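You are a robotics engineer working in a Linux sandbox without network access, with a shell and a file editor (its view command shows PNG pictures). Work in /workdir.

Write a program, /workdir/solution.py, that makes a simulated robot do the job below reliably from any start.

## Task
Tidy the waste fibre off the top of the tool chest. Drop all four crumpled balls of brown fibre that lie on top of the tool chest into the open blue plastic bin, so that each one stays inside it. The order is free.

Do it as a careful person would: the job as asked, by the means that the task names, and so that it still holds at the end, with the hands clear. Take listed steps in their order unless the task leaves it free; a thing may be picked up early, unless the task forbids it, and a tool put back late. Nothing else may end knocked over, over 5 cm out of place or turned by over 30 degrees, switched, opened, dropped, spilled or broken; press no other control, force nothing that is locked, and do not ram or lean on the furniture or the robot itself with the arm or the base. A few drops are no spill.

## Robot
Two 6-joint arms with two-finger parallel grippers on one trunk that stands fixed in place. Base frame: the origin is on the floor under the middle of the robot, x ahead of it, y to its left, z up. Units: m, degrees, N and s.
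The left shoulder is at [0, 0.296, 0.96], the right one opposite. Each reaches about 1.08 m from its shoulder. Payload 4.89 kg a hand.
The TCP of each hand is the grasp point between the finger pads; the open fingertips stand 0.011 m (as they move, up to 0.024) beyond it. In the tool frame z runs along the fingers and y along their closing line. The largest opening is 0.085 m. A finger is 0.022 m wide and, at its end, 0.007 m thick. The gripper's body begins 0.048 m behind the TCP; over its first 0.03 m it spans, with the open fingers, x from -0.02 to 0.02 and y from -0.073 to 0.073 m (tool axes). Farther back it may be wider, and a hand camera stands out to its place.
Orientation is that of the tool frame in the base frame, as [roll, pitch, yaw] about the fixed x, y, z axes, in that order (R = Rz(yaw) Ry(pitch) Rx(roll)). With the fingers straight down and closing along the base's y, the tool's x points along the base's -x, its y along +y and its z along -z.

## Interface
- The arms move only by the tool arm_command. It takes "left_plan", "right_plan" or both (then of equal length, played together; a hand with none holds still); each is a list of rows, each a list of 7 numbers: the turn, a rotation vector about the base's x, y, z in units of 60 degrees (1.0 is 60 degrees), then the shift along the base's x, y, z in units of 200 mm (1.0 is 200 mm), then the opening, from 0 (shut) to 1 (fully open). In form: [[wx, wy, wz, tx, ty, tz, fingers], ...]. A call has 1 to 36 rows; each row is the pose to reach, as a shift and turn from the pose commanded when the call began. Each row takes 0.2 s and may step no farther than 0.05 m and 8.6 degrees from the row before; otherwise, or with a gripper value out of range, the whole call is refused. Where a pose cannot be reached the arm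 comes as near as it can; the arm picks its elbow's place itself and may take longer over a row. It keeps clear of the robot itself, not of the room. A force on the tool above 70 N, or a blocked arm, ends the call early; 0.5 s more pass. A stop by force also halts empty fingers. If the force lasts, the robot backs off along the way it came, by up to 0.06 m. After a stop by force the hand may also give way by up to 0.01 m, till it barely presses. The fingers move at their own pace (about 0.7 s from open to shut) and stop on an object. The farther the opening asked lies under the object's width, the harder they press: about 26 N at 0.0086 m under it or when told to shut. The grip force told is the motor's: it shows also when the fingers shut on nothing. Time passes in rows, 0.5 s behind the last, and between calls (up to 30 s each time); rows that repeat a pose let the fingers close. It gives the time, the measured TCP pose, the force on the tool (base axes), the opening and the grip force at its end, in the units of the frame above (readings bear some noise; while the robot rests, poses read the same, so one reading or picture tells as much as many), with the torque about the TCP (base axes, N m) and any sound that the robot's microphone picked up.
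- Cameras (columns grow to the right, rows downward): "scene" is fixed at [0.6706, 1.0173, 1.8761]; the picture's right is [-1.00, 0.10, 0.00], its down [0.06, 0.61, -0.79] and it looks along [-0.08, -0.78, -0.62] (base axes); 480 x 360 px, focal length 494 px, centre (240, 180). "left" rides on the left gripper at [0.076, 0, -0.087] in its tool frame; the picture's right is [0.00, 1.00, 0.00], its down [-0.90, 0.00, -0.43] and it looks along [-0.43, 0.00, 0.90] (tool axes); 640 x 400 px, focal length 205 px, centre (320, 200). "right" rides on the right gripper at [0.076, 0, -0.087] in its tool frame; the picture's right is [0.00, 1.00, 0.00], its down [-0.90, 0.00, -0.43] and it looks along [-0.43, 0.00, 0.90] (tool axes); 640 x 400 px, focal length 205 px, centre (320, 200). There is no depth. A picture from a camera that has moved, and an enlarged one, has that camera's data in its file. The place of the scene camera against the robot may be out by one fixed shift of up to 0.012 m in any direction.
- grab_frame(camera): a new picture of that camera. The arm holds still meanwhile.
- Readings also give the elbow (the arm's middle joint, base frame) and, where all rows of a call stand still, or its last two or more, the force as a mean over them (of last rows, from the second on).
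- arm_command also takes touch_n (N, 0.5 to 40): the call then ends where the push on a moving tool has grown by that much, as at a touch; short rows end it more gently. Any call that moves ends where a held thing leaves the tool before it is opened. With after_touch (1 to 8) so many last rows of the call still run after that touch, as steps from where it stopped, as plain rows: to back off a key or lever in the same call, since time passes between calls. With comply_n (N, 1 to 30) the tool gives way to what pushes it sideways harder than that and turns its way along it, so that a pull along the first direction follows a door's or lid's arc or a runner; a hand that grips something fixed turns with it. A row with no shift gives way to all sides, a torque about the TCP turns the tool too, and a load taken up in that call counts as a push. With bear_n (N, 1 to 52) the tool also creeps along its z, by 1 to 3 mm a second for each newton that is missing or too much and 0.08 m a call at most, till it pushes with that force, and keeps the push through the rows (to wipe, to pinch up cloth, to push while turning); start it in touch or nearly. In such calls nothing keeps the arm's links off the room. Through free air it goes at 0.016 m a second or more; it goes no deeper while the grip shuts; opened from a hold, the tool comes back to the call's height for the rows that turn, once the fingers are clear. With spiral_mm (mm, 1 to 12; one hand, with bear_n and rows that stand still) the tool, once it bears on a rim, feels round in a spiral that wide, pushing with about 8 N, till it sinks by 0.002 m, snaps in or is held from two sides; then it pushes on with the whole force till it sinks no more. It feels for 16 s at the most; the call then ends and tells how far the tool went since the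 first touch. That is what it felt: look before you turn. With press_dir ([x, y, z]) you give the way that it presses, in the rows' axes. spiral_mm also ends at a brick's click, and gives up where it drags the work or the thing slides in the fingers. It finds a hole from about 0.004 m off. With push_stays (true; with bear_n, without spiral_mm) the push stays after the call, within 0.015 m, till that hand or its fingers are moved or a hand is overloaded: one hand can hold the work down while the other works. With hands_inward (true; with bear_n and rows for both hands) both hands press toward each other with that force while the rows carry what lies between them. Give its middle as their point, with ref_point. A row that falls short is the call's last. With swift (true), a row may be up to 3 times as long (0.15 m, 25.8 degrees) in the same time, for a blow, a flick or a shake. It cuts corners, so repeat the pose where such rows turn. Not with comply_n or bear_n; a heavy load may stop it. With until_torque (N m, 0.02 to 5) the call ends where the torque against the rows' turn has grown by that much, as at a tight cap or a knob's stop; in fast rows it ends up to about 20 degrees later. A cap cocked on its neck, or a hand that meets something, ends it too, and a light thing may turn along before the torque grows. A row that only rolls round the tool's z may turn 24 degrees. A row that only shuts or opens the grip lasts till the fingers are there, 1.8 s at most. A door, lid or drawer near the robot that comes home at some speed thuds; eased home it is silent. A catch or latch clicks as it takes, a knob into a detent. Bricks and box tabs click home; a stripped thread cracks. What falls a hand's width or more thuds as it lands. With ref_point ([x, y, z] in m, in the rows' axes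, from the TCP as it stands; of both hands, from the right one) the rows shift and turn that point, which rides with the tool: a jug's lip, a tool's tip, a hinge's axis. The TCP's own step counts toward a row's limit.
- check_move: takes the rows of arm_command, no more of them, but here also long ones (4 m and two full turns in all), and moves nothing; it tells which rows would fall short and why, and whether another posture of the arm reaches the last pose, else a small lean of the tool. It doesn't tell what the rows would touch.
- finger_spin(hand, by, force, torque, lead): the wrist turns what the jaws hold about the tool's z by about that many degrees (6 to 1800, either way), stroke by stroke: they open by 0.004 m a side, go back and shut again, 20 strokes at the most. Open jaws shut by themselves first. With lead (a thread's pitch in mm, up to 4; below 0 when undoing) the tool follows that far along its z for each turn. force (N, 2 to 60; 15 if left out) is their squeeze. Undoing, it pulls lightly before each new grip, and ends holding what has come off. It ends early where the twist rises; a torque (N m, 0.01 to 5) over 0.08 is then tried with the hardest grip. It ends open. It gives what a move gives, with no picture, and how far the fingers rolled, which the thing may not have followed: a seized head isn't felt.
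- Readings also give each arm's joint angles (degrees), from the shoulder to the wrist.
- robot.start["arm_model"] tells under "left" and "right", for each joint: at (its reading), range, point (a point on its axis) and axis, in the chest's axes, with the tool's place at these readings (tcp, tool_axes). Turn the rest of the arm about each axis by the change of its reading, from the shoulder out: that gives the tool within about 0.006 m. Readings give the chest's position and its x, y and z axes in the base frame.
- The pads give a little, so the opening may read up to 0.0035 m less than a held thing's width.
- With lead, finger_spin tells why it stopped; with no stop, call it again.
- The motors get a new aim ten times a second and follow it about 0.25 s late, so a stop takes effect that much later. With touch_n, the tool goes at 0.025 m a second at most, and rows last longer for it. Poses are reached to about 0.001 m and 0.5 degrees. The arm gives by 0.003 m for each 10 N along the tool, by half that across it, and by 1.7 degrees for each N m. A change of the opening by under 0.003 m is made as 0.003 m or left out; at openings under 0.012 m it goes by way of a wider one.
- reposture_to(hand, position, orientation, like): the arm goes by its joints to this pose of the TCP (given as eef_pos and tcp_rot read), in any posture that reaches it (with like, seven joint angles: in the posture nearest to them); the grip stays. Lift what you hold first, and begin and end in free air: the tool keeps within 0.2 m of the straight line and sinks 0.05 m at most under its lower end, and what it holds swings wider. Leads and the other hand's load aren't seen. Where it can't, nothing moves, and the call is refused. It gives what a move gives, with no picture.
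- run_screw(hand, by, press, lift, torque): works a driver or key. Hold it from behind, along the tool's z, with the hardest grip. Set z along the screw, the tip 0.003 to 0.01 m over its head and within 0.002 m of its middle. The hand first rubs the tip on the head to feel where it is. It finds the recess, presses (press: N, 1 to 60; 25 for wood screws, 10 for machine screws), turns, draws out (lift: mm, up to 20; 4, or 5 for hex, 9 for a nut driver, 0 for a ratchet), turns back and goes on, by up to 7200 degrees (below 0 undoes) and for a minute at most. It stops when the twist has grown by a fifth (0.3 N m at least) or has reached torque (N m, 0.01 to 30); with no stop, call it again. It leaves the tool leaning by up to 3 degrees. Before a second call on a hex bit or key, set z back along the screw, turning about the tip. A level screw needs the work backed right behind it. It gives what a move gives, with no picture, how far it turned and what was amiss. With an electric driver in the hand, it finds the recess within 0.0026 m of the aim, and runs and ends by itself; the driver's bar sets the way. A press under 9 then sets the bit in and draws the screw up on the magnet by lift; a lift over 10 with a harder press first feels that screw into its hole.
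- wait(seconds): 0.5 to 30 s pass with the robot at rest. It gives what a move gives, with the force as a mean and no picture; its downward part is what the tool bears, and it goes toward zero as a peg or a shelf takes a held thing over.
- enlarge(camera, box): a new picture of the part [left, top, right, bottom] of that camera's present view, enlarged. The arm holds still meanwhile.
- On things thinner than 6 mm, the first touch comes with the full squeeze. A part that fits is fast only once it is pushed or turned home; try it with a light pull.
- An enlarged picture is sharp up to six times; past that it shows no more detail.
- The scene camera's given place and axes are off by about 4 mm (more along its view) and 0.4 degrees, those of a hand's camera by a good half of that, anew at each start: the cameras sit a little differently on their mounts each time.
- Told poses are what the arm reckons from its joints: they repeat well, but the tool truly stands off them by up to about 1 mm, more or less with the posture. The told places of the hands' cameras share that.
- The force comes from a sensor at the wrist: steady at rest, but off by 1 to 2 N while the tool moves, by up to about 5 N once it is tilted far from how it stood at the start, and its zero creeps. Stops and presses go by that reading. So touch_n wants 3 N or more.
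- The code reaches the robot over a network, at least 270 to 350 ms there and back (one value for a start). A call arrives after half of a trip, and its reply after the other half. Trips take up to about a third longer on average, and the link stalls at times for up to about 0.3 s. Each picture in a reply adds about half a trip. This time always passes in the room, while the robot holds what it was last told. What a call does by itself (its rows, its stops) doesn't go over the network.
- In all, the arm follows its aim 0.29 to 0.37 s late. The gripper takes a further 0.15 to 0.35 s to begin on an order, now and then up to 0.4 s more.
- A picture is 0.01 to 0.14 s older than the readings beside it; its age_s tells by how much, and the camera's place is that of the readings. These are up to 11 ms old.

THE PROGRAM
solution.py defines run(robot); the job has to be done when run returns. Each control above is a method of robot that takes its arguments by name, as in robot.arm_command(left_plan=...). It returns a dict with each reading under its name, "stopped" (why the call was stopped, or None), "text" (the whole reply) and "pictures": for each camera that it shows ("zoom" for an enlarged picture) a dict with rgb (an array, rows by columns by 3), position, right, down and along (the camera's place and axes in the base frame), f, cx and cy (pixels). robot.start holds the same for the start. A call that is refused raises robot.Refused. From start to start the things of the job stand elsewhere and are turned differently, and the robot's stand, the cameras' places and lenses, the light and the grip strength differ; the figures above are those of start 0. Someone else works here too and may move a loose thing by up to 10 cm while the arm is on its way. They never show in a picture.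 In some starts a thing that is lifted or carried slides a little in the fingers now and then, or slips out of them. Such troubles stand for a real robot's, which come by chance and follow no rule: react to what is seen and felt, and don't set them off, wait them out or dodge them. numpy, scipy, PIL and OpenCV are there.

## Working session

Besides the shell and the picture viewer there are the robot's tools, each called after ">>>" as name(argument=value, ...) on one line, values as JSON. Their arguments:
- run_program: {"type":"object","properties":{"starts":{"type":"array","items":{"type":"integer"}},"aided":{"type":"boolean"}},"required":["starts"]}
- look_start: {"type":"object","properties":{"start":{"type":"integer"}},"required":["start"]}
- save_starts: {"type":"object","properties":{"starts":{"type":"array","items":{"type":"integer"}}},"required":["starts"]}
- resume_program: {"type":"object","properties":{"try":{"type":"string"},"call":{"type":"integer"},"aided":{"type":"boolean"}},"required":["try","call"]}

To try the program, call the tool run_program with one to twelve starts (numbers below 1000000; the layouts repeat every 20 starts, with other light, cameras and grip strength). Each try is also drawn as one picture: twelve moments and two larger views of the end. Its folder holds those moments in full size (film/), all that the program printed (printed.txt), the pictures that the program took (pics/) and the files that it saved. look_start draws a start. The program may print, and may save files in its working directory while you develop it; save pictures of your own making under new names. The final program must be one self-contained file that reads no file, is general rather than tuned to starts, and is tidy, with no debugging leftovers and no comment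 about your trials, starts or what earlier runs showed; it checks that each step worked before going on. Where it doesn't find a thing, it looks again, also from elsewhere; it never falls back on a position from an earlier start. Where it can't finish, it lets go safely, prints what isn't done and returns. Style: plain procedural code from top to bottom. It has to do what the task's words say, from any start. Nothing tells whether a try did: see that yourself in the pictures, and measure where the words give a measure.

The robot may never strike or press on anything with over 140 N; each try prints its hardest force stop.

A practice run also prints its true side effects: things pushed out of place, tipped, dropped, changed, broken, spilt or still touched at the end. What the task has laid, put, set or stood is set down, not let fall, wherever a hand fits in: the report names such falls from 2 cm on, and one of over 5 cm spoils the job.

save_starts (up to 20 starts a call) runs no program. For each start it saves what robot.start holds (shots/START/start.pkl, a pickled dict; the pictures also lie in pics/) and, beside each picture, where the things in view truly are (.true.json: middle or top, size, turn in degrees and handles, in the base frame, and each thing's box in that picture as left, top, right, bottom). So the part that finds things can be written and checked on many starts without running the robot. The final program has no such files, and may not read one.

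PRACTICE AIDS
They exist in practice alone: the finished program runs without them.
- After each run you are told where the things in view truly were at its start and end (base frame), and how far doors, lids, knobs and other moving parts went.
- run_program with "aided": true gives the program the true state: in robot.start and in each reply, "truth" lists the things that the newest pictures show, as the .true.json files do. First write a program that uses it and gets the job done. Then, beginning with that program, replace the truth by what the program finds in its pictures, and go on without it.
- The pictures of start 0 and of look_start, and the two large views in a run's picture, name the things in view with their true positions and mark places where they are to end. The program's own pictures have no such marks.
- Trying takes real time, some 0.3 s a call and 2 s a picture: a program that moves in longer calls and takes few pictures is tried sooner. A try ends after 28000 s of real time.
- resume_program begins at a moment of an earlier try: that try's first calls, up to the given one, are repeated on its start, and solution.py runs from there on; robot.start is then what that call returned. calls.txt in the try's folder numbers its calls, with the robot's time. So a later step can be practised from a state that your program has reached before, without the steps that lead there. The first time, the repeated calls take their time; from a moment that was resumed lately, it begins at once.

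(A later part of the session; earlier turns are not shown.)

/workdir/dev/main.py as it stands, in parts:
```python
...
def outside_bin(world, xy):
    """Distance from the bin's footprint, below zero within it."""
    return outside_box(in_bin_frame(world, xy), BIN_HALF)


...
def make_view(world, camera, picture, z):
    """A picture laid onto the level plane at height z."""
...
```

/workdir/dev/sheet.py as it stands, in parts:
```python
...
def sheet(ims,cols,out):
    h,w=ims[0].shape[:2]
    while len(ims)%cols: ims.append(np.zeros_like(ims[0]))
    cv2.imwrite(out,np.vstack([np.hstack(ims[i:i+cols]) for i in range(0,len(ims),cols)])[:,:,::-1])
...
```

```bash
cd /workdir && cat dev/tail.py; cat dev/t1.py; cat dev/t2.py; cat dev/data.py; cat dev/sheet.py; ls runs runs/006_start0
```

```text
# ======== development logging (not part of the final program)
import copy, pickle, time, traceback
np.set_printoptions(precision=3, suppress=True, linewidth=200)
LOG = []
TRUTH = {}


class Spy:
    def __init__(self, robot):
        self.r = robot; self.start = robot.start; self.Refused = robot.Refused
    def __getattr__(self, name):
        f = getattr(self.r, name)
        def g(**kw):
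            out = f(**kw)
            if name == 'grab_frame' and 'truth' in out:
                TRUTH[kw['camera']] = out['truth']
            if name == 'arm_command':
                hs = [h for h in HANDS if h + '_plan' in kw]
                notes = [l for l in out['text'].split('\n') if 'reach' in l or 'short' in l or 'sound' in l or 'stop' in l]
                print('   cmd t=%.1f' % out['t'], *[f"{h[0]} {measured_pose({'reading': out}, h)} w={out[h + '_grip_width']} F={out[h + '_force']}" for h in hs], out['stopped'] or '', notes or '')
            return out
        return g


_update = update
def update(world, pictures):
    before = {k: copy.deepcopy(v) for k, v in world.items() if k not in ('brown', 'eye')}
    t = time.process_time()
    _update(world, pictures)
    truth = {(x['name'], tuple(x['centre'])): x for c in pictures for x in TRUTH.get(c, [])}
    truth = list(truth.values())
    LOG.append(dict(world=before, pics={c: dict(p, rgb=np.array(p['rgb'])) for c, p in pictures.items()}, truth=truth))
    tb = [x for x in truth if x['name'] == 'parts bin']
    balls = np.array([x['centre'][:2] for x in truth if 'clump' in x['name']]).reshape(-1, 2)
    def err(b):
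        return (1000 * (b['xy'] - balls[np.linalg.norm(balls - b['xy'], axis=1).argmin()])).round().astype(int) if len(balls) else ''
    e = ''
    if tb and world['bin'] is not None:
        e = f"err {(1000 * (world['bin'][:2] - tb[0]['centre'][:2])).round()} {(world['bin'][2] - tb[0]['yaw'] + 180) % 360 - 180:.1f}"
    print(f" look#{len(LOG) - 1}", ''.join(c[0] for c in pictures), 'bin', world['bin'], e, 'pipe', None if world['pipe'] is None else world['pipe'][:2],
          'loose', *[f"{b['xy']}{err(b)}a{b['area'] * 1e4:.0f}" for b in world['loose']], 'binned', *[f"{err(b)}a{b['area'] * 1e4:.0f}" for b in world['binned']], '%.1fs' % (time.process_time() - t))


def traced(name, show=lambda out: out):
    f = globals()[name]
    def g(*a, **k):
        t = time.process_time()
        out = f(*a, **k)
        print(name, '->', show(out), '%.1fs' % (time.process_time() - t))
        return out
    globals()[name] = g

for _n in ('plan_grasp', 'plan_release', 'plan_look', 'find_top', 'feel_height', 'reach_in', 'pick', 'drop'):
    traced(_n)
_run = run
def run(robot):
    try:
        _run(Spy(robot))
    finally:
        pickle.dump(LOG, open('log.pkl', 'wb'))
import numpy as np,cv2,sys,time
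sys.path.insert(0,'dev')
from data import surveys
from sheet import sheet
import main as S
np.set_printoptions(precision=4,suppress=True,linewidth=200)
ims=[]
for s,L in surveys():
    w=S.new_world(L['start']); w['reading']=L['state']; w['z']=0.96
    if s==0:
        for h in S.HANDS:
            p=S.measured_pose(w,h); ok,links=S.solve_arm(w,h,p); print(p,ok,links[3][1],L['state'][h+'_elbow'],L['state'][h+'_joint angles'])
    t=time.time()
    ok=S.find_top(w,L['pics'])
    if not ok:
        w.update(axes=np.eye(2),half=np.array([.222,.333]))
        vs=[S.make_view(w,h,L['pics'][h],0.96) for h in S.HANDS]
        e=np.mean([S.straight_edges(S.lip_points(v))[0] for v in vs],0)
        w['middle']=np.array([0.635,e[1].mean()])
    w['height_error']=(ok or 9)-0.96
    vs=[S.make_view(w,h,L['pics'][h],0.96) for h in S.HANDS]
    ok=[S.straight_edges(S.lip_points(v))[1].min() for v in vs]
    t1=time.time()
    S.white_balance(w,L['pics']); S.update(w,L['pics'])
    tb=[t for t in L['truth'] if t['name']=='parts bin'][0]
    balls=np.array([t['centre'][:2] for t in L['truth'] if 'clump' in t['name']])
    print(s,ok,w['middle'],w['half'],round(w['axes'][1,0],3),round(w['height_error'],4),'bin',np.round(1000*(w['bin'][:2]-tb['centre'][:2])),round((w['bin'][2]-tb['yaw']+180)%360-180,1),'pipe',w['pipe'][:2],
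      'balls',len(w['loose']),len(w['binned']),[(int(1000*np.linalg.norm(balls-b['xy'],axis=1).min()),int(b['area']*1e4)) for b in w['loose']],'t %.1f %.1f'%(t1-t,time.time()-t1))
import numpy as np,cv2,sys,time
sys.path.insert(0,'dev')
from data import surveys
import main as S
np.set_printoptions(precision=3,suppress=True,linewidth=200)
for s,L in surveys():
    if s>19: break
    w=S.new_world(L['start']); w['reading']=L['state']; w['z']=0.96
    if not S.find_top(w,L['pics']):
        w.update(axes=np.eye(2),half=np.array([.224,.335]))
        vs=[S.make_view(w,h,L['pics'][h],0.96) for h in S.HANDS]
        e=np.mean([S.straight_edges(S.lip_points(v))[0] for v in vs],0)
        w['middle']=np.array([0.635,e[1].mean()])
    S.white_balance(w,L['pics']); S.update(w,L['pics'])
    print(s,'bin',w['bin'])
    for b in w['loose']:
        t=time.time(); g=S.plan_grasp(w,b); print('   ',b['xy'],g and (g['hand'],g['pose'],g['opening'],round(g['room'],3),round(g['cost'],1)),'%.1fs'%(time.time()-t))
    for h in S.HANDS:
        t=time.time(); print('    release',h,S.plan_release(w,h,0.07),'%.1fs'%(time.time()-t))
import pickle,glob,re
def surveys():
    fs=sorted(glob.glob('runs/00[45]_start*/log.pkl'),key=lambda f:int(re.findall(r'start(\d+)',f)[0]))
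    for f in fs: yield int(re.findall(r'start(\d+)',f)[0]),pickle.load(open(f,'rb'))
import pickle,sys,numpy as np,cv2
def sheet(ims,cols,out):
    h,w=ims[0].shape[:2]
    while len(ims)%cols: ims.append(np.zeros_like(ims[0]))
    cv2.imwrite(out,np.vstack([np.hstack(ims[i:i+cols]) for i in range(0,len(ims),cols)])[:,:,::-1])
if __name__=='__main__':
  for cam,cols,n in(('scene',4,12),('left',3,9),('right',3,9)):
    for k in range(0,20,n):
        ims=[]
        for s in range(k,min(20,k+n)):
            d=pickle.load(open(f'shots/{s}/start.pkl','rb'))
            im=np.array(d['pictures'][cam]['rgb']).copy()
            cv2.putText(im,str(s),(5,20),0,0.7,(255,255,0),2)
            ims.append(im)
        sheet(ims,cols,f'dev/sheet_{cam}_{k}.png')
runs:
002_start0
003_start0
004_start0
004_start1
004_start10
004_start11
004_start2
004_start3
004_start4
004_start5
004_start6
004_start7
004_start8
004_start9
005_start12
005_start13
005_start14
005_start15
005_start16
005_start17
005_start18
005_start19
005_start21
005_start24
005_start29
005_start31
006_start0

runs/006_start0:
calls.txt
film
film.png
log.pkl
pics
printed.txt
solution.py
```

```bash
cd /workdir && sed -n 896,930p dev/main.py; cat runs/006_start0/printed.txt | cut -c1-330
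```

```text
        survey(robot, world)
    for _ in range(ROUNDS):
        survey(robot, world)
        plans = [(plan_grasp(world, ball), ball) for ball in world["loose"]]
        plans = [plan for plan in plans if plan[0]]
        if not plans:
            break
        grasp, ball = min(plans, key=lambda plan: plan[0]["cost"])
        if pick(robot, world, grasp, ball):
            drop(robot, world, grasp["hand"])
        world["holder"] = None
    if world["loose"]:
        return f"{len(world['loose'])} of the balls still lie outside the bin"
    if len(world["binned"]) < BALLS:
        return f"no ball is left on the top, but only {len(world['binned'])} are seen in the bin"
    return None


def new_world(start):
    base = {hand: np.add(start["chest position"], start["arm_model"][hand]["point"][0]) for hand in HANDS}
    return {"reading": start, "base": base, "opening": dict.fromkeys(HANDS, OPEN), "holder": None,
            "z": start["chest position"][2], "balance": {},
            "bin": None, "pipe": None, "loose": [], "binned": [], "failed": [],
            "brown": np.zeros(GRID.shape[:2], bool), "eye": np.zeros((*GRID.shape[:2], 3), np.float32)}


def run(robot):
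    world = new_world(robot.start)
    undone = tidy(robot, world)
    print(f"Not done: {undone}." if undone else "Done: all four balls are in the bin.")
   cmd t=2.8 l [ 0.559  0.23   1.4   -0.11  -5.8   -0.105] w=0.0853 F=[-0.3, 0.4, 0.5] r [ 0.56 -0.19  1.4  -0.2  -5.7  -0.01] w=0.0853 F=[-1.3, -0.1, -0.2]  
find_top -> 0.9583840373055807 0.2s
find_top -> 0.958994407175773 0.2s
   cmd t=6.0 l [ 0.56   0.231  1.4   -0.11  -5.8   -0.105] w=0.0853 F=[-0.2, 0.1, 0.3] r [ 0.56  -0.19   1.4    0.19  -6.2   -0.089] w=0.0853 F=[-0.8, -0.2, 0.0]  
find_top -> 0.9569006060898131 0.2s
 look#0 lrs bin [  0.632  -0.003 278.5  ] err [ 2. -1.] 0.5 pipe [0.831 0.24 ] loose [0.643 0.177][-6  2]a47 [ 0.811 -0.197][-3 -7]a32 [0.659 0.314][0 1]a33 [ 0.588 -0.245][0 1]a31 binned 0.5s
   cmd t=11.0 r [ 0.54  -0.38   1.4    0.1   -6.1    0.005] w=0.0853 F=[-0.3, 0.3, -0.1]  
   cmd t=14.1 l [ 0.52   0.25   1.154  0.102 -0.6    0.201] w=0.0 F=[-0.5, 0.2, 0.6]  
 look#1 lrs bin [  0.635  -0.002 279.5  ] err [5. 0.] 1.5 pipe [0.832 0.24 ] loose [0.631 0.172][-18  -3]a38 [0.641 0.321][-18   8]a30 [ 0.811 -0.199][-3 -9]a33 [ 0.587 -0.245][-1  1]a34 binned 0.4s
   cmd t=22.5 l [ 0.52   0.25   1.013  0.1   -0.1    0.2  ] w=0.0 F=[-0.2, 0.3, 0.1]  
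   cmd t=26.9 l [0.52  0.25  0.984 0.1   0.    0.2  ] w=0.0 F=[0.1, 0.0, 0.6] stopped in row 18 (left hand): the force on the tool changed by as much as was asked; the commanded pose now lies on the row's line, as far along as the tool got ["stopped in row 18 (left hand): the force on the tool changed by as much as was asked; th
   cmd t=30.3 l [ 0.52   0.25   1.155  0.101  0.2   -0.2  ] w=0.0 F=[-0.4, 0.3, 0.4]  
feel_height -> True 0.6s
   cmd t=33.4 l [ 0.56   0.23   1.4    0.021 -5.9    0.2  ] w=0.0853 F=[-0.8, 0.3, -0.1]  
   cmd t=36.1 l [ 0.56   0.23   1.4    0.021 -5.9    0.2  ] w=0.0853 F=[-1.1, 0.4, -0.1] r [ 0.56 -0.19  1.4   0.   -6.1   0.  ] w=0.0853 F=[-0.9, -0.8, -0.1]  
find_top -> 0.9585974129948409 0.2s
 look#2 lrs bin [  0.632  -0.003 278.5  ] err [ 2. -1.] 0.5 pipe [0.831 0.239] loose [0.643 0.177][-6  2]a47 [ 0.811 -0.197][-3 -7]a35 [0.659 0.314][0 1]a33 [ 0.587 -0.244][-1  2]a30 binned 0.5s
plan_grasp -> {'hand': 'left', 'pose': array([  0.643,   0.177,   0.988,   0.   ,   0.   , -60.   ]), 'opening': 0.085, 'cost': np.float64(35.966230807112396), 'room': np.float64(0.02473076923076944)} 0.1s
plan_grasp -> {'hand': 'right', 'pose': array([  0.811,  -0.197,   0.988,   0.   ,   0.   , -30.   ]), 'opening': 0.085, 'cost': np.float64(39.01049987833274), 'room': np.float64(0.022339431023909326)} 0.1s
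plan_grasp -> {'hand': 'left', 'pose': array([ 0.659,  0.314,  0.988,  0.   ,  0.   , 75.   ]), 'opening': 0.085, 'cost': np.float64(34.76571769937578), 'room': np.float64(0.018153717969276707)} 0.3s
plan_grasp -> {'hand': 'right', 'pose': array([  0.587,  -0.244,   0.988,   0.   ,   0.   , -60.   ]), 'opening': 0.085, 'cost': np.float64(30.467371619675696), 'room': np.float64(0.02473076923076944)} 0.2s
   cmd t=41.7 l [ 0.541  0.419  1.401 -0.243 -6.098 -0.411] w=0.0853 F=[-0.4, 0.3, 0.6]  
   cmd t=45.4 r [  0.588  -0.244   1.155   0.137  -0.036 -59.9  ] w=0.0853 F=[-0.4, 0.0, 0.5]  
 look#3 lrs bin [  0.632   0.    278.5  ] err [2. 2.] 0.5 pipe [0.83  0.242] loose [0.644 0.18 ][-5  5]a47 [ 0.805 -0.195][-9 -5]a32 [0.659 0.317][0 4]a36 [ 0.586 -0.244][-2  2]a30 binned 0.5s
plan_grasp -> {'hand': 'right', 'pose': array([  0.586,  -0.244,   0.988,   0.   ,   0.   , -60.   ]), 'opening': 0.085, 'cost': np.float64(29.243277622596253), 'room': np.float64(0.02473076923076944)} 0.1s
   cmd t=48.7 r [  0.586  -0.244   1.156   0.137  -0.036 -59.9  ] w=0.0853 F=[-0.1, 0.0, -0.1]  
   cmd t=53.9 r [  0.586  -0.244   1.053  -0.36    0.026 -60.401] w=0.0853 F=[0.2, -0.3, 0.2]  
 look#4 lr bin [  0.631   0.    278.5  ] err [1. 2.] 0.5 pipe [0.83  0.242] loose [ 0.798 -0.192][-16  -2]a32 [0.644 0.181][-5  6]a47 [0.659 0.317][0 4]a34 [ 0.586 -0.244][-2  2]a33 binned 0.4s
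   cmd t=56.5 r [  0.586  -0.244   1.043   0.086   0.05  -59.8  ] w=0.0853 F=[-0.4, 0.0, 0.7]  
   cmd t=60.2 r [  0.586  -0.244   0.988   0.137  -0.036 -59.9  ] w=0.0853 F=[0.0, -0.2, 0.0]  
 look#5 r bin [  0.631   0.    278.5  ] err [1. 2.] 0.5 pipe [0.83  0.242] loose [ 0.79  -0.191][-24  -1]a30 [0.644 0.181][-5  6]a47 [ 0.584 -0.239][-4  7]a31 [0.659 0.317][0 4]a34 binned 0.1s
reach_in -> True 0.6s
   cmd t=63.2 r [  0.586  -0.244   0.989   0.137  -0.036 -59.8  ] w=0.0413 F=[-0.2, 0.1, -0.1]  
   cmd t=66.5 r [  0.585  -0.244   1.155   0.137  -0.036 -59.8  ] w=0.0413 F=[-0.1, -0.2, -0.6]  
pick -> True 1.2s
plan_release -> [  0.649  -0.023   1.013   0.      0.    -75.   ] 0.4s
   cmd t=70.4 r [  0.65   -0.023   1.155  -0.173   0.265 -75.2  ] w=0.0413 F=[-0.2, -0.4, -0.1]  
 look#6 lrs bin [  0.628  -0.003 278.5  ] err [-2. -1.] 0.5 pipe [0.83  0.242] loose [ 0.819 -0.203][  5 -13]a33 [0.646 0.161][ -3 -14]a47 [0.659 0.317][0 4]a36 [ 0.752 -0.183][-62   7]a3 binned 0.5s
   cmd t=79.6 r [  0.649  -0.023   1.013   0.27   -0.239 -75.201] w=0.0413 F=[0.1, -0.4, 0.1]  
 look#7 l bin [  0.632  -0.002 278.5  ] err [2. 0.] 0.5 pipe [0.83  0.242] loose [ 0.819 -0.203][  5 -13]a33 [0.644 0.181][-5  6]a47 [0.659 0.317][0 4]a36 [ 0.752 -0.183][-62   7]a3 binned 0.2s
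   cmd t=82.3 r [  0.649  -0.023   1.013   0.27   -0.239 -75.201] w=0.0637 F=[0.3, -0.4, 0.0]  
   cmd t=85.2 r [  0.649  -0.024   1.155   0.27   -0.239 -75.201] w=0.0637 F=[-0.3, -0.5, -0.1]  
drop -> True 1.2s
   cmd t=89.6 r [ 0.56  -0.19   1.4   -0.28  -6.001  0.184] w=0.0853 F=[-0.3, 0.3, -0.7]  
   cmd t=92.3 l [ 0.56   0.23   1.4    0.211 -6.     0.11 ] w=0.0853 F=[-0.6, 1.0, -0.1] r [ 0.56  -0.19   1.4    0.211 -6.1    0.111] w=0.0853 F=[-0.5, 0.2, -0.6]  
find_top -> 0.9581694698574166 0.2s
 look#8 lrs bin [  0.632  -0.003 278.5  ] err [ 2. -1.] 0.5 pipe [0.831 0.238] loose [0.633 0.194][-16  19]a23 [0.652 0.159][  3 -16]a25 [ 0.81  -0.197][-4 -7]a34 [0.659 0.314][0 1]a34 binned [2 5]a19 0.5s
plan_grasp -> {'hand': 'left', 'pose': array([  0.633,   0.194,   0.988,   0.   ,   0.   , -60.   ]), 'opening': 0.085, 'cost': np.float64(42.6111378048481), 'room': np.float64(0.01088206951769051)} 6.0s
plan_grasp -> {'hand': 'left', 'pose': array([  0.652,   0.159,   0.988,   0.   ,   0.   , -60.   ]), 'opening': 0.085, 'cost': np.float64(50.372421420308115), 'room': np.float64(0.01088206951769051)} 5.9s
plan_grasp -> {'hand': 'right', 'pose': array([  0.81 ,  -0.197,   0.988,   0.   ,   0.   , -30.   ]), 'opening': 0.085, 'cost': np.float64(38.39710188609883), 'room': np.float64(0.023565599150819426)} 0.1s
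plan_grasp -> {'hand': 'left', 'pose': array([ 0.659,  0.314,  0.988,  0.   ,  0.   , 75.   ]), 'opening': 0.085, 'cost': np.float64(34.7440373532413), 'room': np.float64(0.01843071246816219)} 0.2s
   cmd t=109.5 r [ 0.54  -0.38   1.4   -0.021 -6.1   -0.2  ] w=0.0853 F=[0.1, 0.0, -0.5]  
   cmd t=113.8 l [ 0.658  0.314  1.156  0.168 -0.148 75.1  ] w=0.0853 F=[-0.9, 0.6, 0.4]  
 look#9 lrs bin [  0.633  -0.002 279.5  ] err [3. 0.] 1.5 pipe [0.832 0.241] loose [ 0.81 -0.2 ][ -4 -10]a34 [0.646 0.183][-3  8]a41 [0.66  0.315][1 2]a27 binned [2 1]a17 0.5s
plan_grasp -> {'hand': 'left', 'pose': array([ 0.66 ,  0.315,  0.988,  0.   ,  0.   , 75.   ]), 'opening': 0.085, 'cost': np.float64(31.65665983958306), 'room': np.float64(0.017724658761414255)} 0.1s
   cmd t=117.1 l [ 0.66   0.314  1.155  0.167 -0.148 75.   ] w=0.0853 F=[-1.2, 0.8, 0.0]  
   cmd t=122.2 l [ 0.66   0.315  1.054 -0.316 -0.019 75.   ] w=0.0853 F=[-0.5, 0.4, 0.5]  
 look#10 lr bin [  0.634  -0.002 279.   ] err [4. 0.] 1.0 pipe [0.832 0.241] loose [0.646 0.192][-3 17]a40 [ 0.81 -0.2 ][ -4 -10]a33 [0.66  0.313][1 0]a26 binned [2 1]a17 0.5s
   cmd t=125.1 l [ 0.66   0.314  1.043  0.167 -0.148 75.   ] w=0.0853 F=[-0.3, 0.9, 0.8]  
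   cmd t=128.7 l [ 0.66   0.312  0.988  0.226  0.457 75.   ] w=0.0853 F=[-0.3, 0.7, 0.6]  
 look#11 l bin [  0.634  -0.002 279.   ] err [4. 0.] 1.0 pipe [0.83  0.243] loose [0.645 0.202][-4 27]a40 [ 0.81 -0.2 ][ -4 -10]a33 [0.659 0.31 ][ 0 -3]a26 binned [2 1]a17 0.2s
reach_in -> True 0.7s
   cmd t=132.3 l [ 0.66   0.312  0.988  0.007  0.412 75.   ] w=0.0389 F=[-0.9, 0.9, 3.4]  
   cmd t=135.7 l [ 0.661  0.312  1.154  0.007  0.412 75.   ] w=0.0389 F=[-0.6, 0.9, -0.1]  
pick -> True 1.3s
plan_release -> [ 0.604  0.02   1.013  0.     0.    90.   ] 0.5s
   cmd t=140.3 l [ 0.604  0.021  1.156 -0.     0.    89.8  ] w=0.0389 F=[0.0, 0.7, 0.4]  
 look#12 lrs bin [  0.632   0.    279.   ] err [2. 2.] 1.0 pipe [0.831 0.237] loose [0.637 0.175][-12   0]a44 [ 0.81 -0.2 ][ -4 -10]a34 binned [1 6]a24 0.5s
   cmd t=149.5 l [ 0.605  0.02   1.013 -0.     0.    90.3  ] w=0.0389 F=[-0.4, 0.5, 0.6]  
 look#13 r bin [  0.634  -0.001 279.   ] err [4. 1.] 1.0 pipe [0.83  0.236] loose [0.637 0.175][-12   0]a44 [ 0.81 -0.2 ][ -4 -10]a34 binned [1 6]a24 0.3s
   cmd t=152.6 l [ 0.605  0.02   1.013 -0.     0.    90.3  ] w=0.0613 F=[-0.5, 0.5, 0.5]  
   cmd t=155.5 l [ 0.604  0.02   1.155 -0.     0.    90.3  ] w=0.0613 F=[-0.7, 1.0, 0.3]  
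drop -> True 1.3s
   cmd t=160.4 l [ 0.56   0.23   1.401  0.01  -5.9    0.1  ] w=0.0853 F=[-0.3, 0.5, 0.2]  
   cmd t=163.2 l [ 0.56   0.23   1.4    0.059 -5.901 -0.395] w=0.0853 F=[-0.6, 1.2, 0.0] r [ 0.56  -0.19   1.399 -0.19  -6.     0.09 ] w=0.0853 F=[-0.5, -0.8, 0.0]  
find_top -> 0.9577441728505963 0.2s
 look#14 lrs bin [  0.632  -0.003 278.5  ] err [ 2. -1.] 0.5 pipe [0.831 0.239] loose [0.655 0.161][  6 -14]a26 [0.632 0.193][-17  18]a23 [ 0.811 -0.197][-3 -7]a35 binned [-7 14]a28 [ 3 13]a8 0.5s
plan_grasp -> {'hand': 'left', 'pose': array([  0.655,   0.161,   0.988,   0.   ,   0.   , -60.   ]), 'opening': 0.085, 'cost': np.float64(54.8493631193394), 'room': np.float64(0.00870562861302386)} 6.4s
plan_grasp -> {'hand': 'left', 'pose': array([  0.632,   0.193,   0.988,   0.   ,   0.   , -60.   ]), 'opening': 0.085, 'cost': np.float64(46.498737576102485), 'room': np.float64(0.00870562861302384)} 7.3s
plan_grasp -> {'hand': 'right', 'pose': array([  0.811,  -0.197,   0.988,   0.   ,   0.   , -30.   ]), 'opening': 0.085, 'cost': np.float64(38.64727894769159), 'room': np.float64(0.022875687429592284)} 0.1s
   cmd t=181.8 l [ 0.54   0.42   1.4   -0.2   -6.4   -0.011] w=0.0853 F=[-0.2, 1.1, -0.2]  
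   cmd t=185.8 r [  0.811  -0.197   1.155   0.037  -0.137 -30.   ] w=0.0853 F=[-0.5, -0.4, -0.1]  
 look#15 lrs bin [  0.629  -0.001 277.5  ] err [-1.  1.] -0.5 pipe [0.83  0.242] loose [0.644 0.18 ][-5  5]a46 [ 0.813 -0.195][-1 -5]a34 binned [ 11 -19]a14 [ 18 -22]a15 [ 3 13]a8 0.5s
plan_grasp -> {'hand': 'right', 'pose': array([  0.813,  -0.195,   0.988,   0.   ,   0.   , -30.   ]), 'opening': 0.085, 'cost': np.float64(37.298450801593404), 'room': np.float64(0.021260805231883274)} 0.1s
   cmd t=189.1 r [  0.812  -0.195   1.155   0.037  -0.137 -30.   ] w=0.0853 F=[-0.5, -0.8, 0.0]  
   cmd t=194.2 r [  0.813  -0.195   1.053  -0.      0.    -30.   ] w=0.0853 F=[0.1, -0.5, 0.2]  
 look#16 lr bin [  0.632  -0.002 278.5  ] err [2. 0.] 0.5 pipe [0.83  0.242] loose [0.644 0.18 ][-5  5]a46 [ 0.811 -0.194][-3 -4]a33 binned [ 12 -19]a14 [-16  28]a15 [-31  63]a8 0.4s
   cmd t=197.0 r [  0.81   -0.194   1.044  -0.      0.    -30.   ] w=0.0853 F=[0.1, -0.3, 0.0]  
   cmd t=200.6 r [  0.81   -0.194   0.989  -0.      0.    -30.   ] w=0.0853 F=[-0.1, -0.1, 0.0]  
 look#17 r bin [  0.632  -0.002 278.5  ] err [2. 0.] 0.5 pipe [0.83  0.242] loose [0.644 0.18 ][-5  5]a46 [ 0.806 -0.191][-8 -1]a31 binned [ 12 -19]a14 [-16  28]a15 [-31  63]a8 0.1s
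reach_in -> True 0.6s
   cmd t=204.0 r [  0.811  -0.194   0.989   0.05    0.087 -30.   ] w=0.0532 F=[-0.5, -0.5, 0.1]  
   cmd t=207.1 r [  0.811  -0.194   1.154   0.1     0.173 -30.   ] w=0.0532 F=[-0.1, -0.3, -0.3]  
pick -> True 1.2s
plan_release -> [  0.686   0.006   1.064   0.      0.    -15.   ] 0.8s
   cmd t=211.5 r [  0.686   0.006   1.155  -0.097   0.026 -15.2  ] w=0.0532 F=[0.0, -0.8, -0.2]  
 look#18 lrs bin [  0.631  -0.003 277.   ] err [ 1. -1.] -1.0 pipe [0.832 0.24 ] loose [0.645 0.169][-4 -6]a38 binned [-15  22]a46 0.4s
   cmd t=218.4 r [  0.685   0.006   1.064  -0.      0.    -15.2  ] w=0.0532 F=[0.0, -0.9, 0.6]  
 look#19 l bin [  0.632  -0.002 278.5  ] err [2. 0.] 0.5 pipe [0.83  0.242] loose [0.644 0.181][-5  6]a47 binned [ 17 -18]a40 0.2s
   cmd t=221.3 r [  0.685   0.006   1.065   0.      0.    -14.7  ] w=0.0756 F=[-0.5, -0.4, 0.5]  
   cmd t=223.6 r [  0.685   0.006   1.154  -0.      0.    -15.2  ] w=0.0756 F=[-0.5, -0.4, -0.7]  
drop -> True 1.5s
   cmd t=227.3 r [ 0.56  -0.19   1.401  0.27  -5.801 -0.285] w=0.0853 F=[-0.9, -0.2, -0.6]  
   cmd t=230.1 l [ 0.56  0.23  1.4  -0.19 -5.7   0.09] w=0.0853 F=[-0.2, 0.3, 0.6] r [ 0.56  -0.19   1.4   -0.322 -6.199 -0.216] w=0.0853 F=[-0.7, -0.4, -0.2]  
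find_top -> 0.9562497351929119 0.2s
 look#20 lrs bin [  0.631  -0.003 278.5  ] err [ 1. -1.] 0.5 pipe [0.831 0.24 ] loose [0.643 0.177][-6  2]a48 binned [-5 20]a33 [-21   2]a22 0.5s
plan_grasp -> {'hand': 'left', 'pose': array([  0.643,   0.177,   0.988,   0.   ,   0.   , -60.   ]), 'opening': 0.085, 'cost': np.float64(35.253970064741864), 'room': np.float64(0.02473076923076944)} 0.1s
   cmd t=235.0 r [ 0.54  -0.38   1.4    0.232 -6.099  0.311] w=0.0853 F=[-0.7, -0.7, -0.5]  
   cmd t=238.7 l [  0.642   0.177   1.155   0.15   -0.26  -60.1  ] w=0.0853 F=[-0.7, 0.0, 0.6]  
 look#21 lrs bin [  0.632  -0.005 279.   ] err [ 2. -3.] 1.0 pipe [0.832 0.24 ] loose [0.644 0.177][-5  2]a41 binned [-22  -9]a40 [  6 -17]a23 0.5s
plan_grasp -> {'hand': 'left', 'pose': array([  0.644,   0.177,   0.988,   0.   ,   0.   , -75.   ]), 'opening': 0.085, 'cost': np.float64(32.682978479099255), 'room': np.float64(0.02473076923076944)} 0.1s
   cmd t=242.5 l [  0.644   0.177   1.155   0.026  -0.096 -74.7  ] w=0.0853 F=[-0.6, 0.7, 0.2]  
   cmd t=247.6 l [  0.644   0.177   1.053   0.122  -0.071 -75.1  ] w=0.0853 F=[-0.5, 0.6, 0.2]  
 look#22 lr bin [  0.632  -0.004 278.   ] err [ 2. -2.] 0.0 pipe [0.832 0.239] loose [0.644 0.18 ][-5  5]a39 binned [-22 -10]a41 [  6 -17]a23 0.5s
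   cmd t=250.4 l [  0.644   0.18    1.044  -0.412  -0.006 -75.1  ] w=0.0853 F=[-0.1, 0.1, 0.6]  
   cmd t=254.0 l [  0.644   0.18    0.988   0.097   0.026 -75.1  ] w=0.0853 F=[-0.4, 0.3, 0.6]  
 look#23 l bin [  0.632  -0.004 278.   ] err [ 2. -2.] 0.0 pipe [0.829 0.24 ] loose [0.642 0.187][-7 12]a35 binned [-22 -10]a41 [  6 -17]a23 0.1s
reach_in -> True 0.6s
   cmd t=257.4 l [  0.644   0.18    0.988   0.142   0.245 -75.1  ] w=0.0367 F=[-0.5, 0.2, 0.5]  
   cmd t=260.7 l [  0.644   0.18    1.155   0.142   0.245 -75.1  ] w=0.0367 F=[0.3, 0.5, -0.2]  
pick -> True 1.3s
plan_release -> [   0.587   -0.01     1.027    0.      16.    -105.   ] 0.6s
   cmd t=264.5 l [   0.587   -0.011    1.155    0.064   15.874 -104.628] w=0.0367 F=[0.5, 0.2, 0.4]  
 look#24 lrs bin [  0.633  -0.002 280.   ] err [3. 0.] 2.0 pipe [0.829 0.24 ] loose binned [-22 -10]a44 [ 0 -3]a25 0.5s
   cmd t=273.1 l [   0.587   -0.01     1.027   -0.269   15.999 -105.195] w=0.0365 F=[-0.5, -0.2, 0.4]  
 look#25 r bin [  0.635  -0.001 280.   ] err [5. 1.] 2.0 pipe [0.829 0.24 ] loose binned [-22 -10]a44 [ 0 -3]a25 0.2s
   cmd t=275.9 l [   0.587   -0.009    1.026   -0.269   15.999 -105.195] w=0.0589 F=[0.0, 0.2, 1.2]  
   cmd t=278.7 l [   0.587   -0.009    1.155   -0.269   15.999 -105.195] w=0.0589 F=[0.5, 0.3, -0.2]  
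drop -> True 1.4s
   cmd t=284.6 l [ 0.56  0.23  1.4  -0.01 -5.8  -0.1 ] w=0.0853 F=[-0.1, 0.1, 0.0]  
   cmd t=287.3 l [ 0.56  0.23  1.4  -0.01 -5.8  -0.1 ] w=0.0848 F=[-0.4, 0.4, 0.3] r [ 0.56  -0.189  1.4   -0.22  -5.699 -0.21 ] w=0.0853 F=[-0.4, -0.8, 0.1]  
find_top -> 0.9576626628602287 0.2s
 look#26 lrs bin [  0.632  -0.003 278.5  ] err [ 2. -1.] 0.5 pipe [0.831 0.239] loose binned [-5 20]a34 [-19   3]a22 [-3  7]a20 0.5s
plan_look -> ('right', array([  0.698,  -0.041,   1.213,   0.   ,   0.   , -30.   ])) 0.0s
   cmd t=292.1 l [ 0.539  0.421  1.4   -0.167 -6.301  0.289] w=0.0848 F=[-1.1, 0.6, -0.1]  
   cmd t=295.5 r [  0.697  -0.041   1.213  -0.186  -0.125 -29.6  ] w=0.0853 F=[-0.4, -0.6, 0.5]  
 look#27 lrs bin [  0.628  -0.004 278.   ] err [-2. -2.] 0.0 pipe [0.831 0.239] loose binned [0 0]a25 [-21 -11]a44 [-1 -1]a29 0.5s
   cmd t=300.7 r [ 0.56  -0.19   1.4    0.09  -6.1   -0.095] w=0.0853 F=[-0.2, -0.3, -0.4]  
   cmd t=303.4 l [ 0.56   0.23   1.4    0.09  -5.8   -0.095] w=0.0848 F=[-0.6, 1.1, 0.5] r [ 0.56  -0.19   1.4   -0.011 -6.1   -0.1  ] w=0.0853 F=[-0.6, 0.0, -0.3]  
plan_look -> ('left', array([ 0.777,  0.295,  1.213,  0.   ,  0.   , 90.   ])) 0.0s
   cmd t=306.2 r [ 0.54  -0.38   1.399  0.1   -5.7    0.005] w=0.0853 F=[-0.6, -0.3, -0.1]  
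   cmd t=310.9 l [ 0.777  0.295  1.214  0.3   -0.001 89.9  ] w=0.0848 F=[0.1, 0.5, 0.2]  
 look#28 lrs bin [  0.634  -0.002 279.5  ] err [4. 0.] 1.5 pipe [0.834 0.242] loose binned [-22  -9]a41 [ 0 -4]a26 [ 1 -2]a23 0.5s
   cmd t=317.6 l [ 0.56  0.23  1.4   0.01 -5.9   0.1 ] w=0.0848 F=[0.0, 0.4, 0.9]  
   cmd t=320.3 l [ 0.56  0.23  1.4   0.01 -5.9   0.1 ] w=0.0848 F=[-0.1, 0.8, 1.0] r [ 0.56 -0.19  1.4   0.   -5.8   0.  ] w=0.0853 F=[-0.5, -0.4, 0.0]  
plan_look -> ('right', array([  0.777,  -0.258,   1.213,   0.   ,   0.   , -90.   ])) 0.0s
   cmd t=323.0 l [ 0.541  0.42   1.4   -0.09  -5.9    0.095] w=0.0848 F=[-0.1, 0.4, 0.2]  
   cmd t=327.8 r [  0.777  -0.258   1.213  -0.6    -0.199 -90.099] w=0.0853 F=[-0.5, 0.0, -0.3]  
 look#29 lrs bin [  0.632  -0.001 278.   ] err [2. 1.] 0.0 pipe [0.83  0.243] loose binned [-22  -9]a41 [  9 -18]a15 [  4 -13]a13 0.4s
   cmd t=334.4 r [ 0.56 -0.19  1.4   0.01 -5.8   0.1 ] w=0.0853 F=[0.2, -0.5, -0.1]  
   cmd t=337.1 l [ 0.56   0.23   1.399 -0.021 -6.1   -0.2  ] w=0.0848 F=[0.2, 0.8, 0.4] r [ 0.56 -0.19  1.4   0.01 -5.8   0.1 ] w=0.0853 F=[-0.3, -0.3, -0.4]  
plan_look -> ('left', array([  0.769,   0.092,   1.211,  -0.   ,  -8.   , 105.   ])) 0.0s
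   cmd t=340.2 r [ 0.54  -0.38   1.401  0.011 -6.2    0.1  ] w=0.0853 F=[-0.8, -0.3, -0.4]  
   cmd t=345.5 l [  0.77    0.092   1.212   0.291  -7.998 105.123] w=0.0853 F=[-0.5, 0.8, 0.5]  
 look#30 lrs bin [  0.627  -0.002 279.   ] err [-3.  0.] 1.0 pipe [0.831 0.238] loose binned [-4  1]a26 [-19  -9]a45 [-1  2]a32 0.5s
   cmd t=352.8 l [ 0.56   0.23   1.399  0.11  -5.8    0.105] w=0.0848 F=[0.3, 0.8, -0.1]  
   cmd t=355.5 l [ 0.559  0.23   1.401  0.11  -5.8    0.105] w=0.0848 F=[-0.1, 0.0, 0.1] r [ 0.559 -0.19   1.4   -0.2   -6.    -0.01 ] w=0.0853 F=[-0.5, -0.5, 0.0]  
plan_look -> ('left', array([0.583, 0.019, 1.213, 0.   , 0.   , 0.   ])) 0.0s
   cmd t=358.2 r [ 0.54  -0.381  1.4   -0.1   -6.    -0.005] w=0.0853 F=[-0.6, -0.1, -0.2]  
   cmd t=361.6 l [ 0.584  0.018  1.213  0.099 -0.4   -0.1  ] w=0.0848 F=[0.3, 0.2, 0.3]  
 look#31 lrs bin [  0.632  -0.002 278.5  ] err [2. 0.] 0.5 pipe [0.83  0.236] loose binned [24  5]a43 [1 1]a27 [-2  2]a29 0.4s
   cmd t=367.1 l [ 0.56   0.23   1.4   -0.332 -5.998 -0.316] w=0.0848 F=[-0.3, 0.6, -0.1]  
   cmd t=369.8 l [ 0.56   0.231  1.4   -0.28  -6.001  0.184] w=0.0848 F=[-0.5, 0.7, 0.6] r [ 0.56  -0.189  1.4    0.19  -6.    -0.09 ] w=0.0853 F=[-0.2, -0.7, -0.5]  
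Not done: no ball is left on the top, but only 3 are seen in the bin.
```

View /workdir/runs/006_start0/film.png

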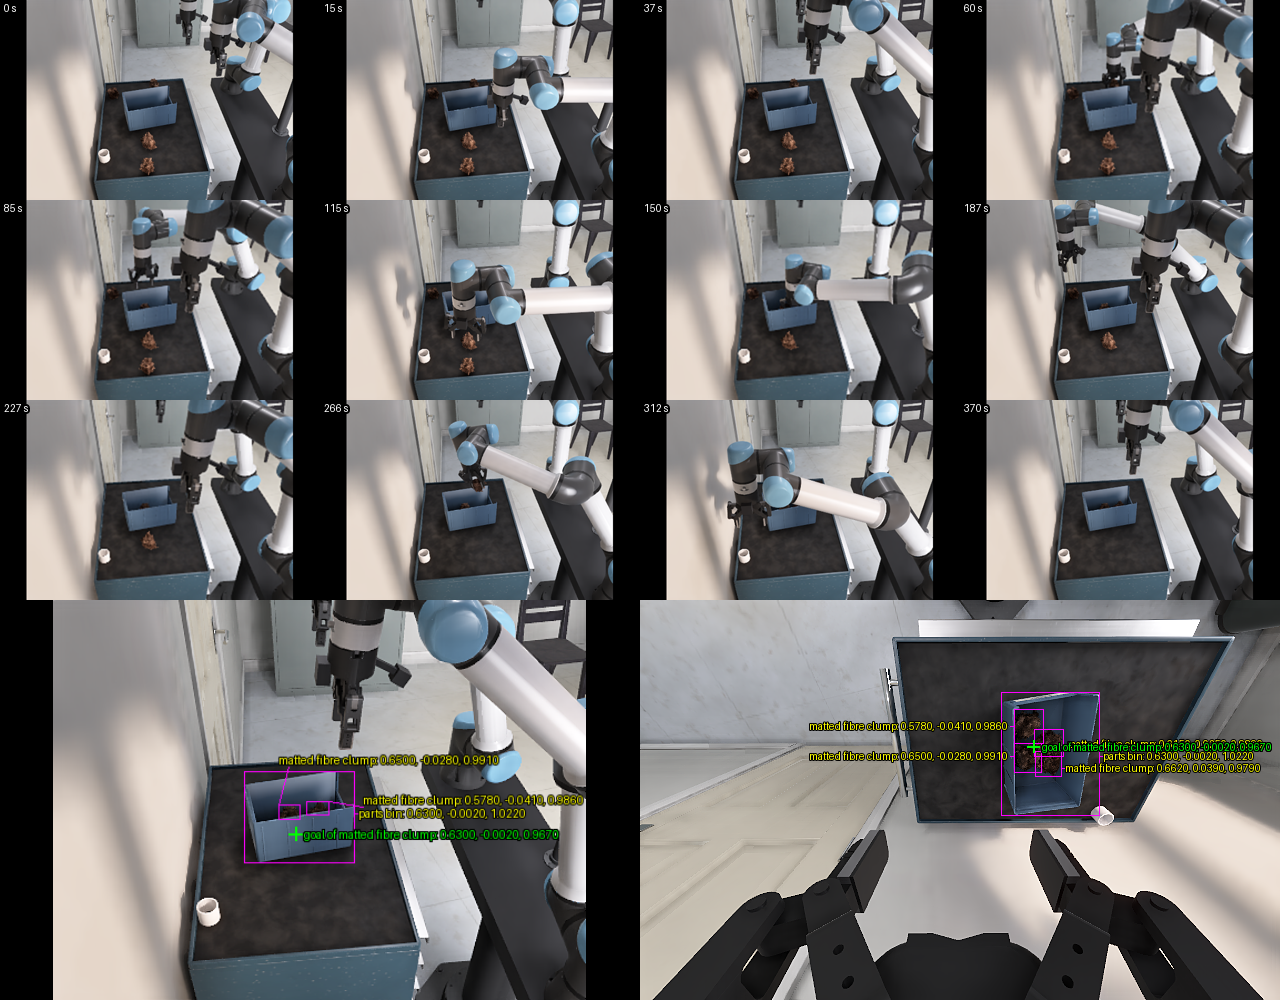

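```bash
cd /workdir && cat > dev/t3.py <<'EOF'
import numpy as np,cv2,sys,pickle
sys.path.insert(0,'dev')
import main as S
from sheet import sheet
L=pickle.load(open(sys.argv[1]+'/log.pkl','rb'))
ims=[]
for i,cam in [(int(a[:-1]),{'l':'left','r':'right','s':'scene'}[a[-1]]) for a in sys.argv[2:]]:
    w=L[i]['world']; v=S.make_view(w,cam,L[i]['pics'][cam],w['z']+S.BALL_RADIUS)
    c=((w['bin'][:2]-S.CORNER)/S.CELL).astype(int); sl=np.s_[c[0]-75:c[0]+75,c[1]-75:c[1]+75]
    rgb=v['rgb']; r,g,b=np.moveaxis(rgb,-1,0)
    warm=(r-b)/(r+b+12)
    a=np.clip(rgb*2,0,255).astype(np.uint8); a[~v['seen']]//=3
    wm=cv2.applyColorMap(np.clip((warm+0.5)*255,0,255).astype(np.uint8),cv2.COLORMAP_JET)[:,:,::-1]
    m=np.dstack([v['brown']*255,(warm>-0.08)*128,S.outside_bin(w,S.GRID)<0]).astype(np.uint8); m[...,2]*=200
    ims.append(np.vstack([cv2.resize(np.ascontiguousarray(x[sl]),None,fx=1.7,fy=1.7,interpolation=cv2.INTER_NEAREST) for x in (a,wm,m)]))
sheet(ims,len(ims),'dev/t3.png')
EOF
python dev/t3.py runs/006_start0 14l 14r 26l 26r 27r 31l 24l
```

```text
(no output)
```

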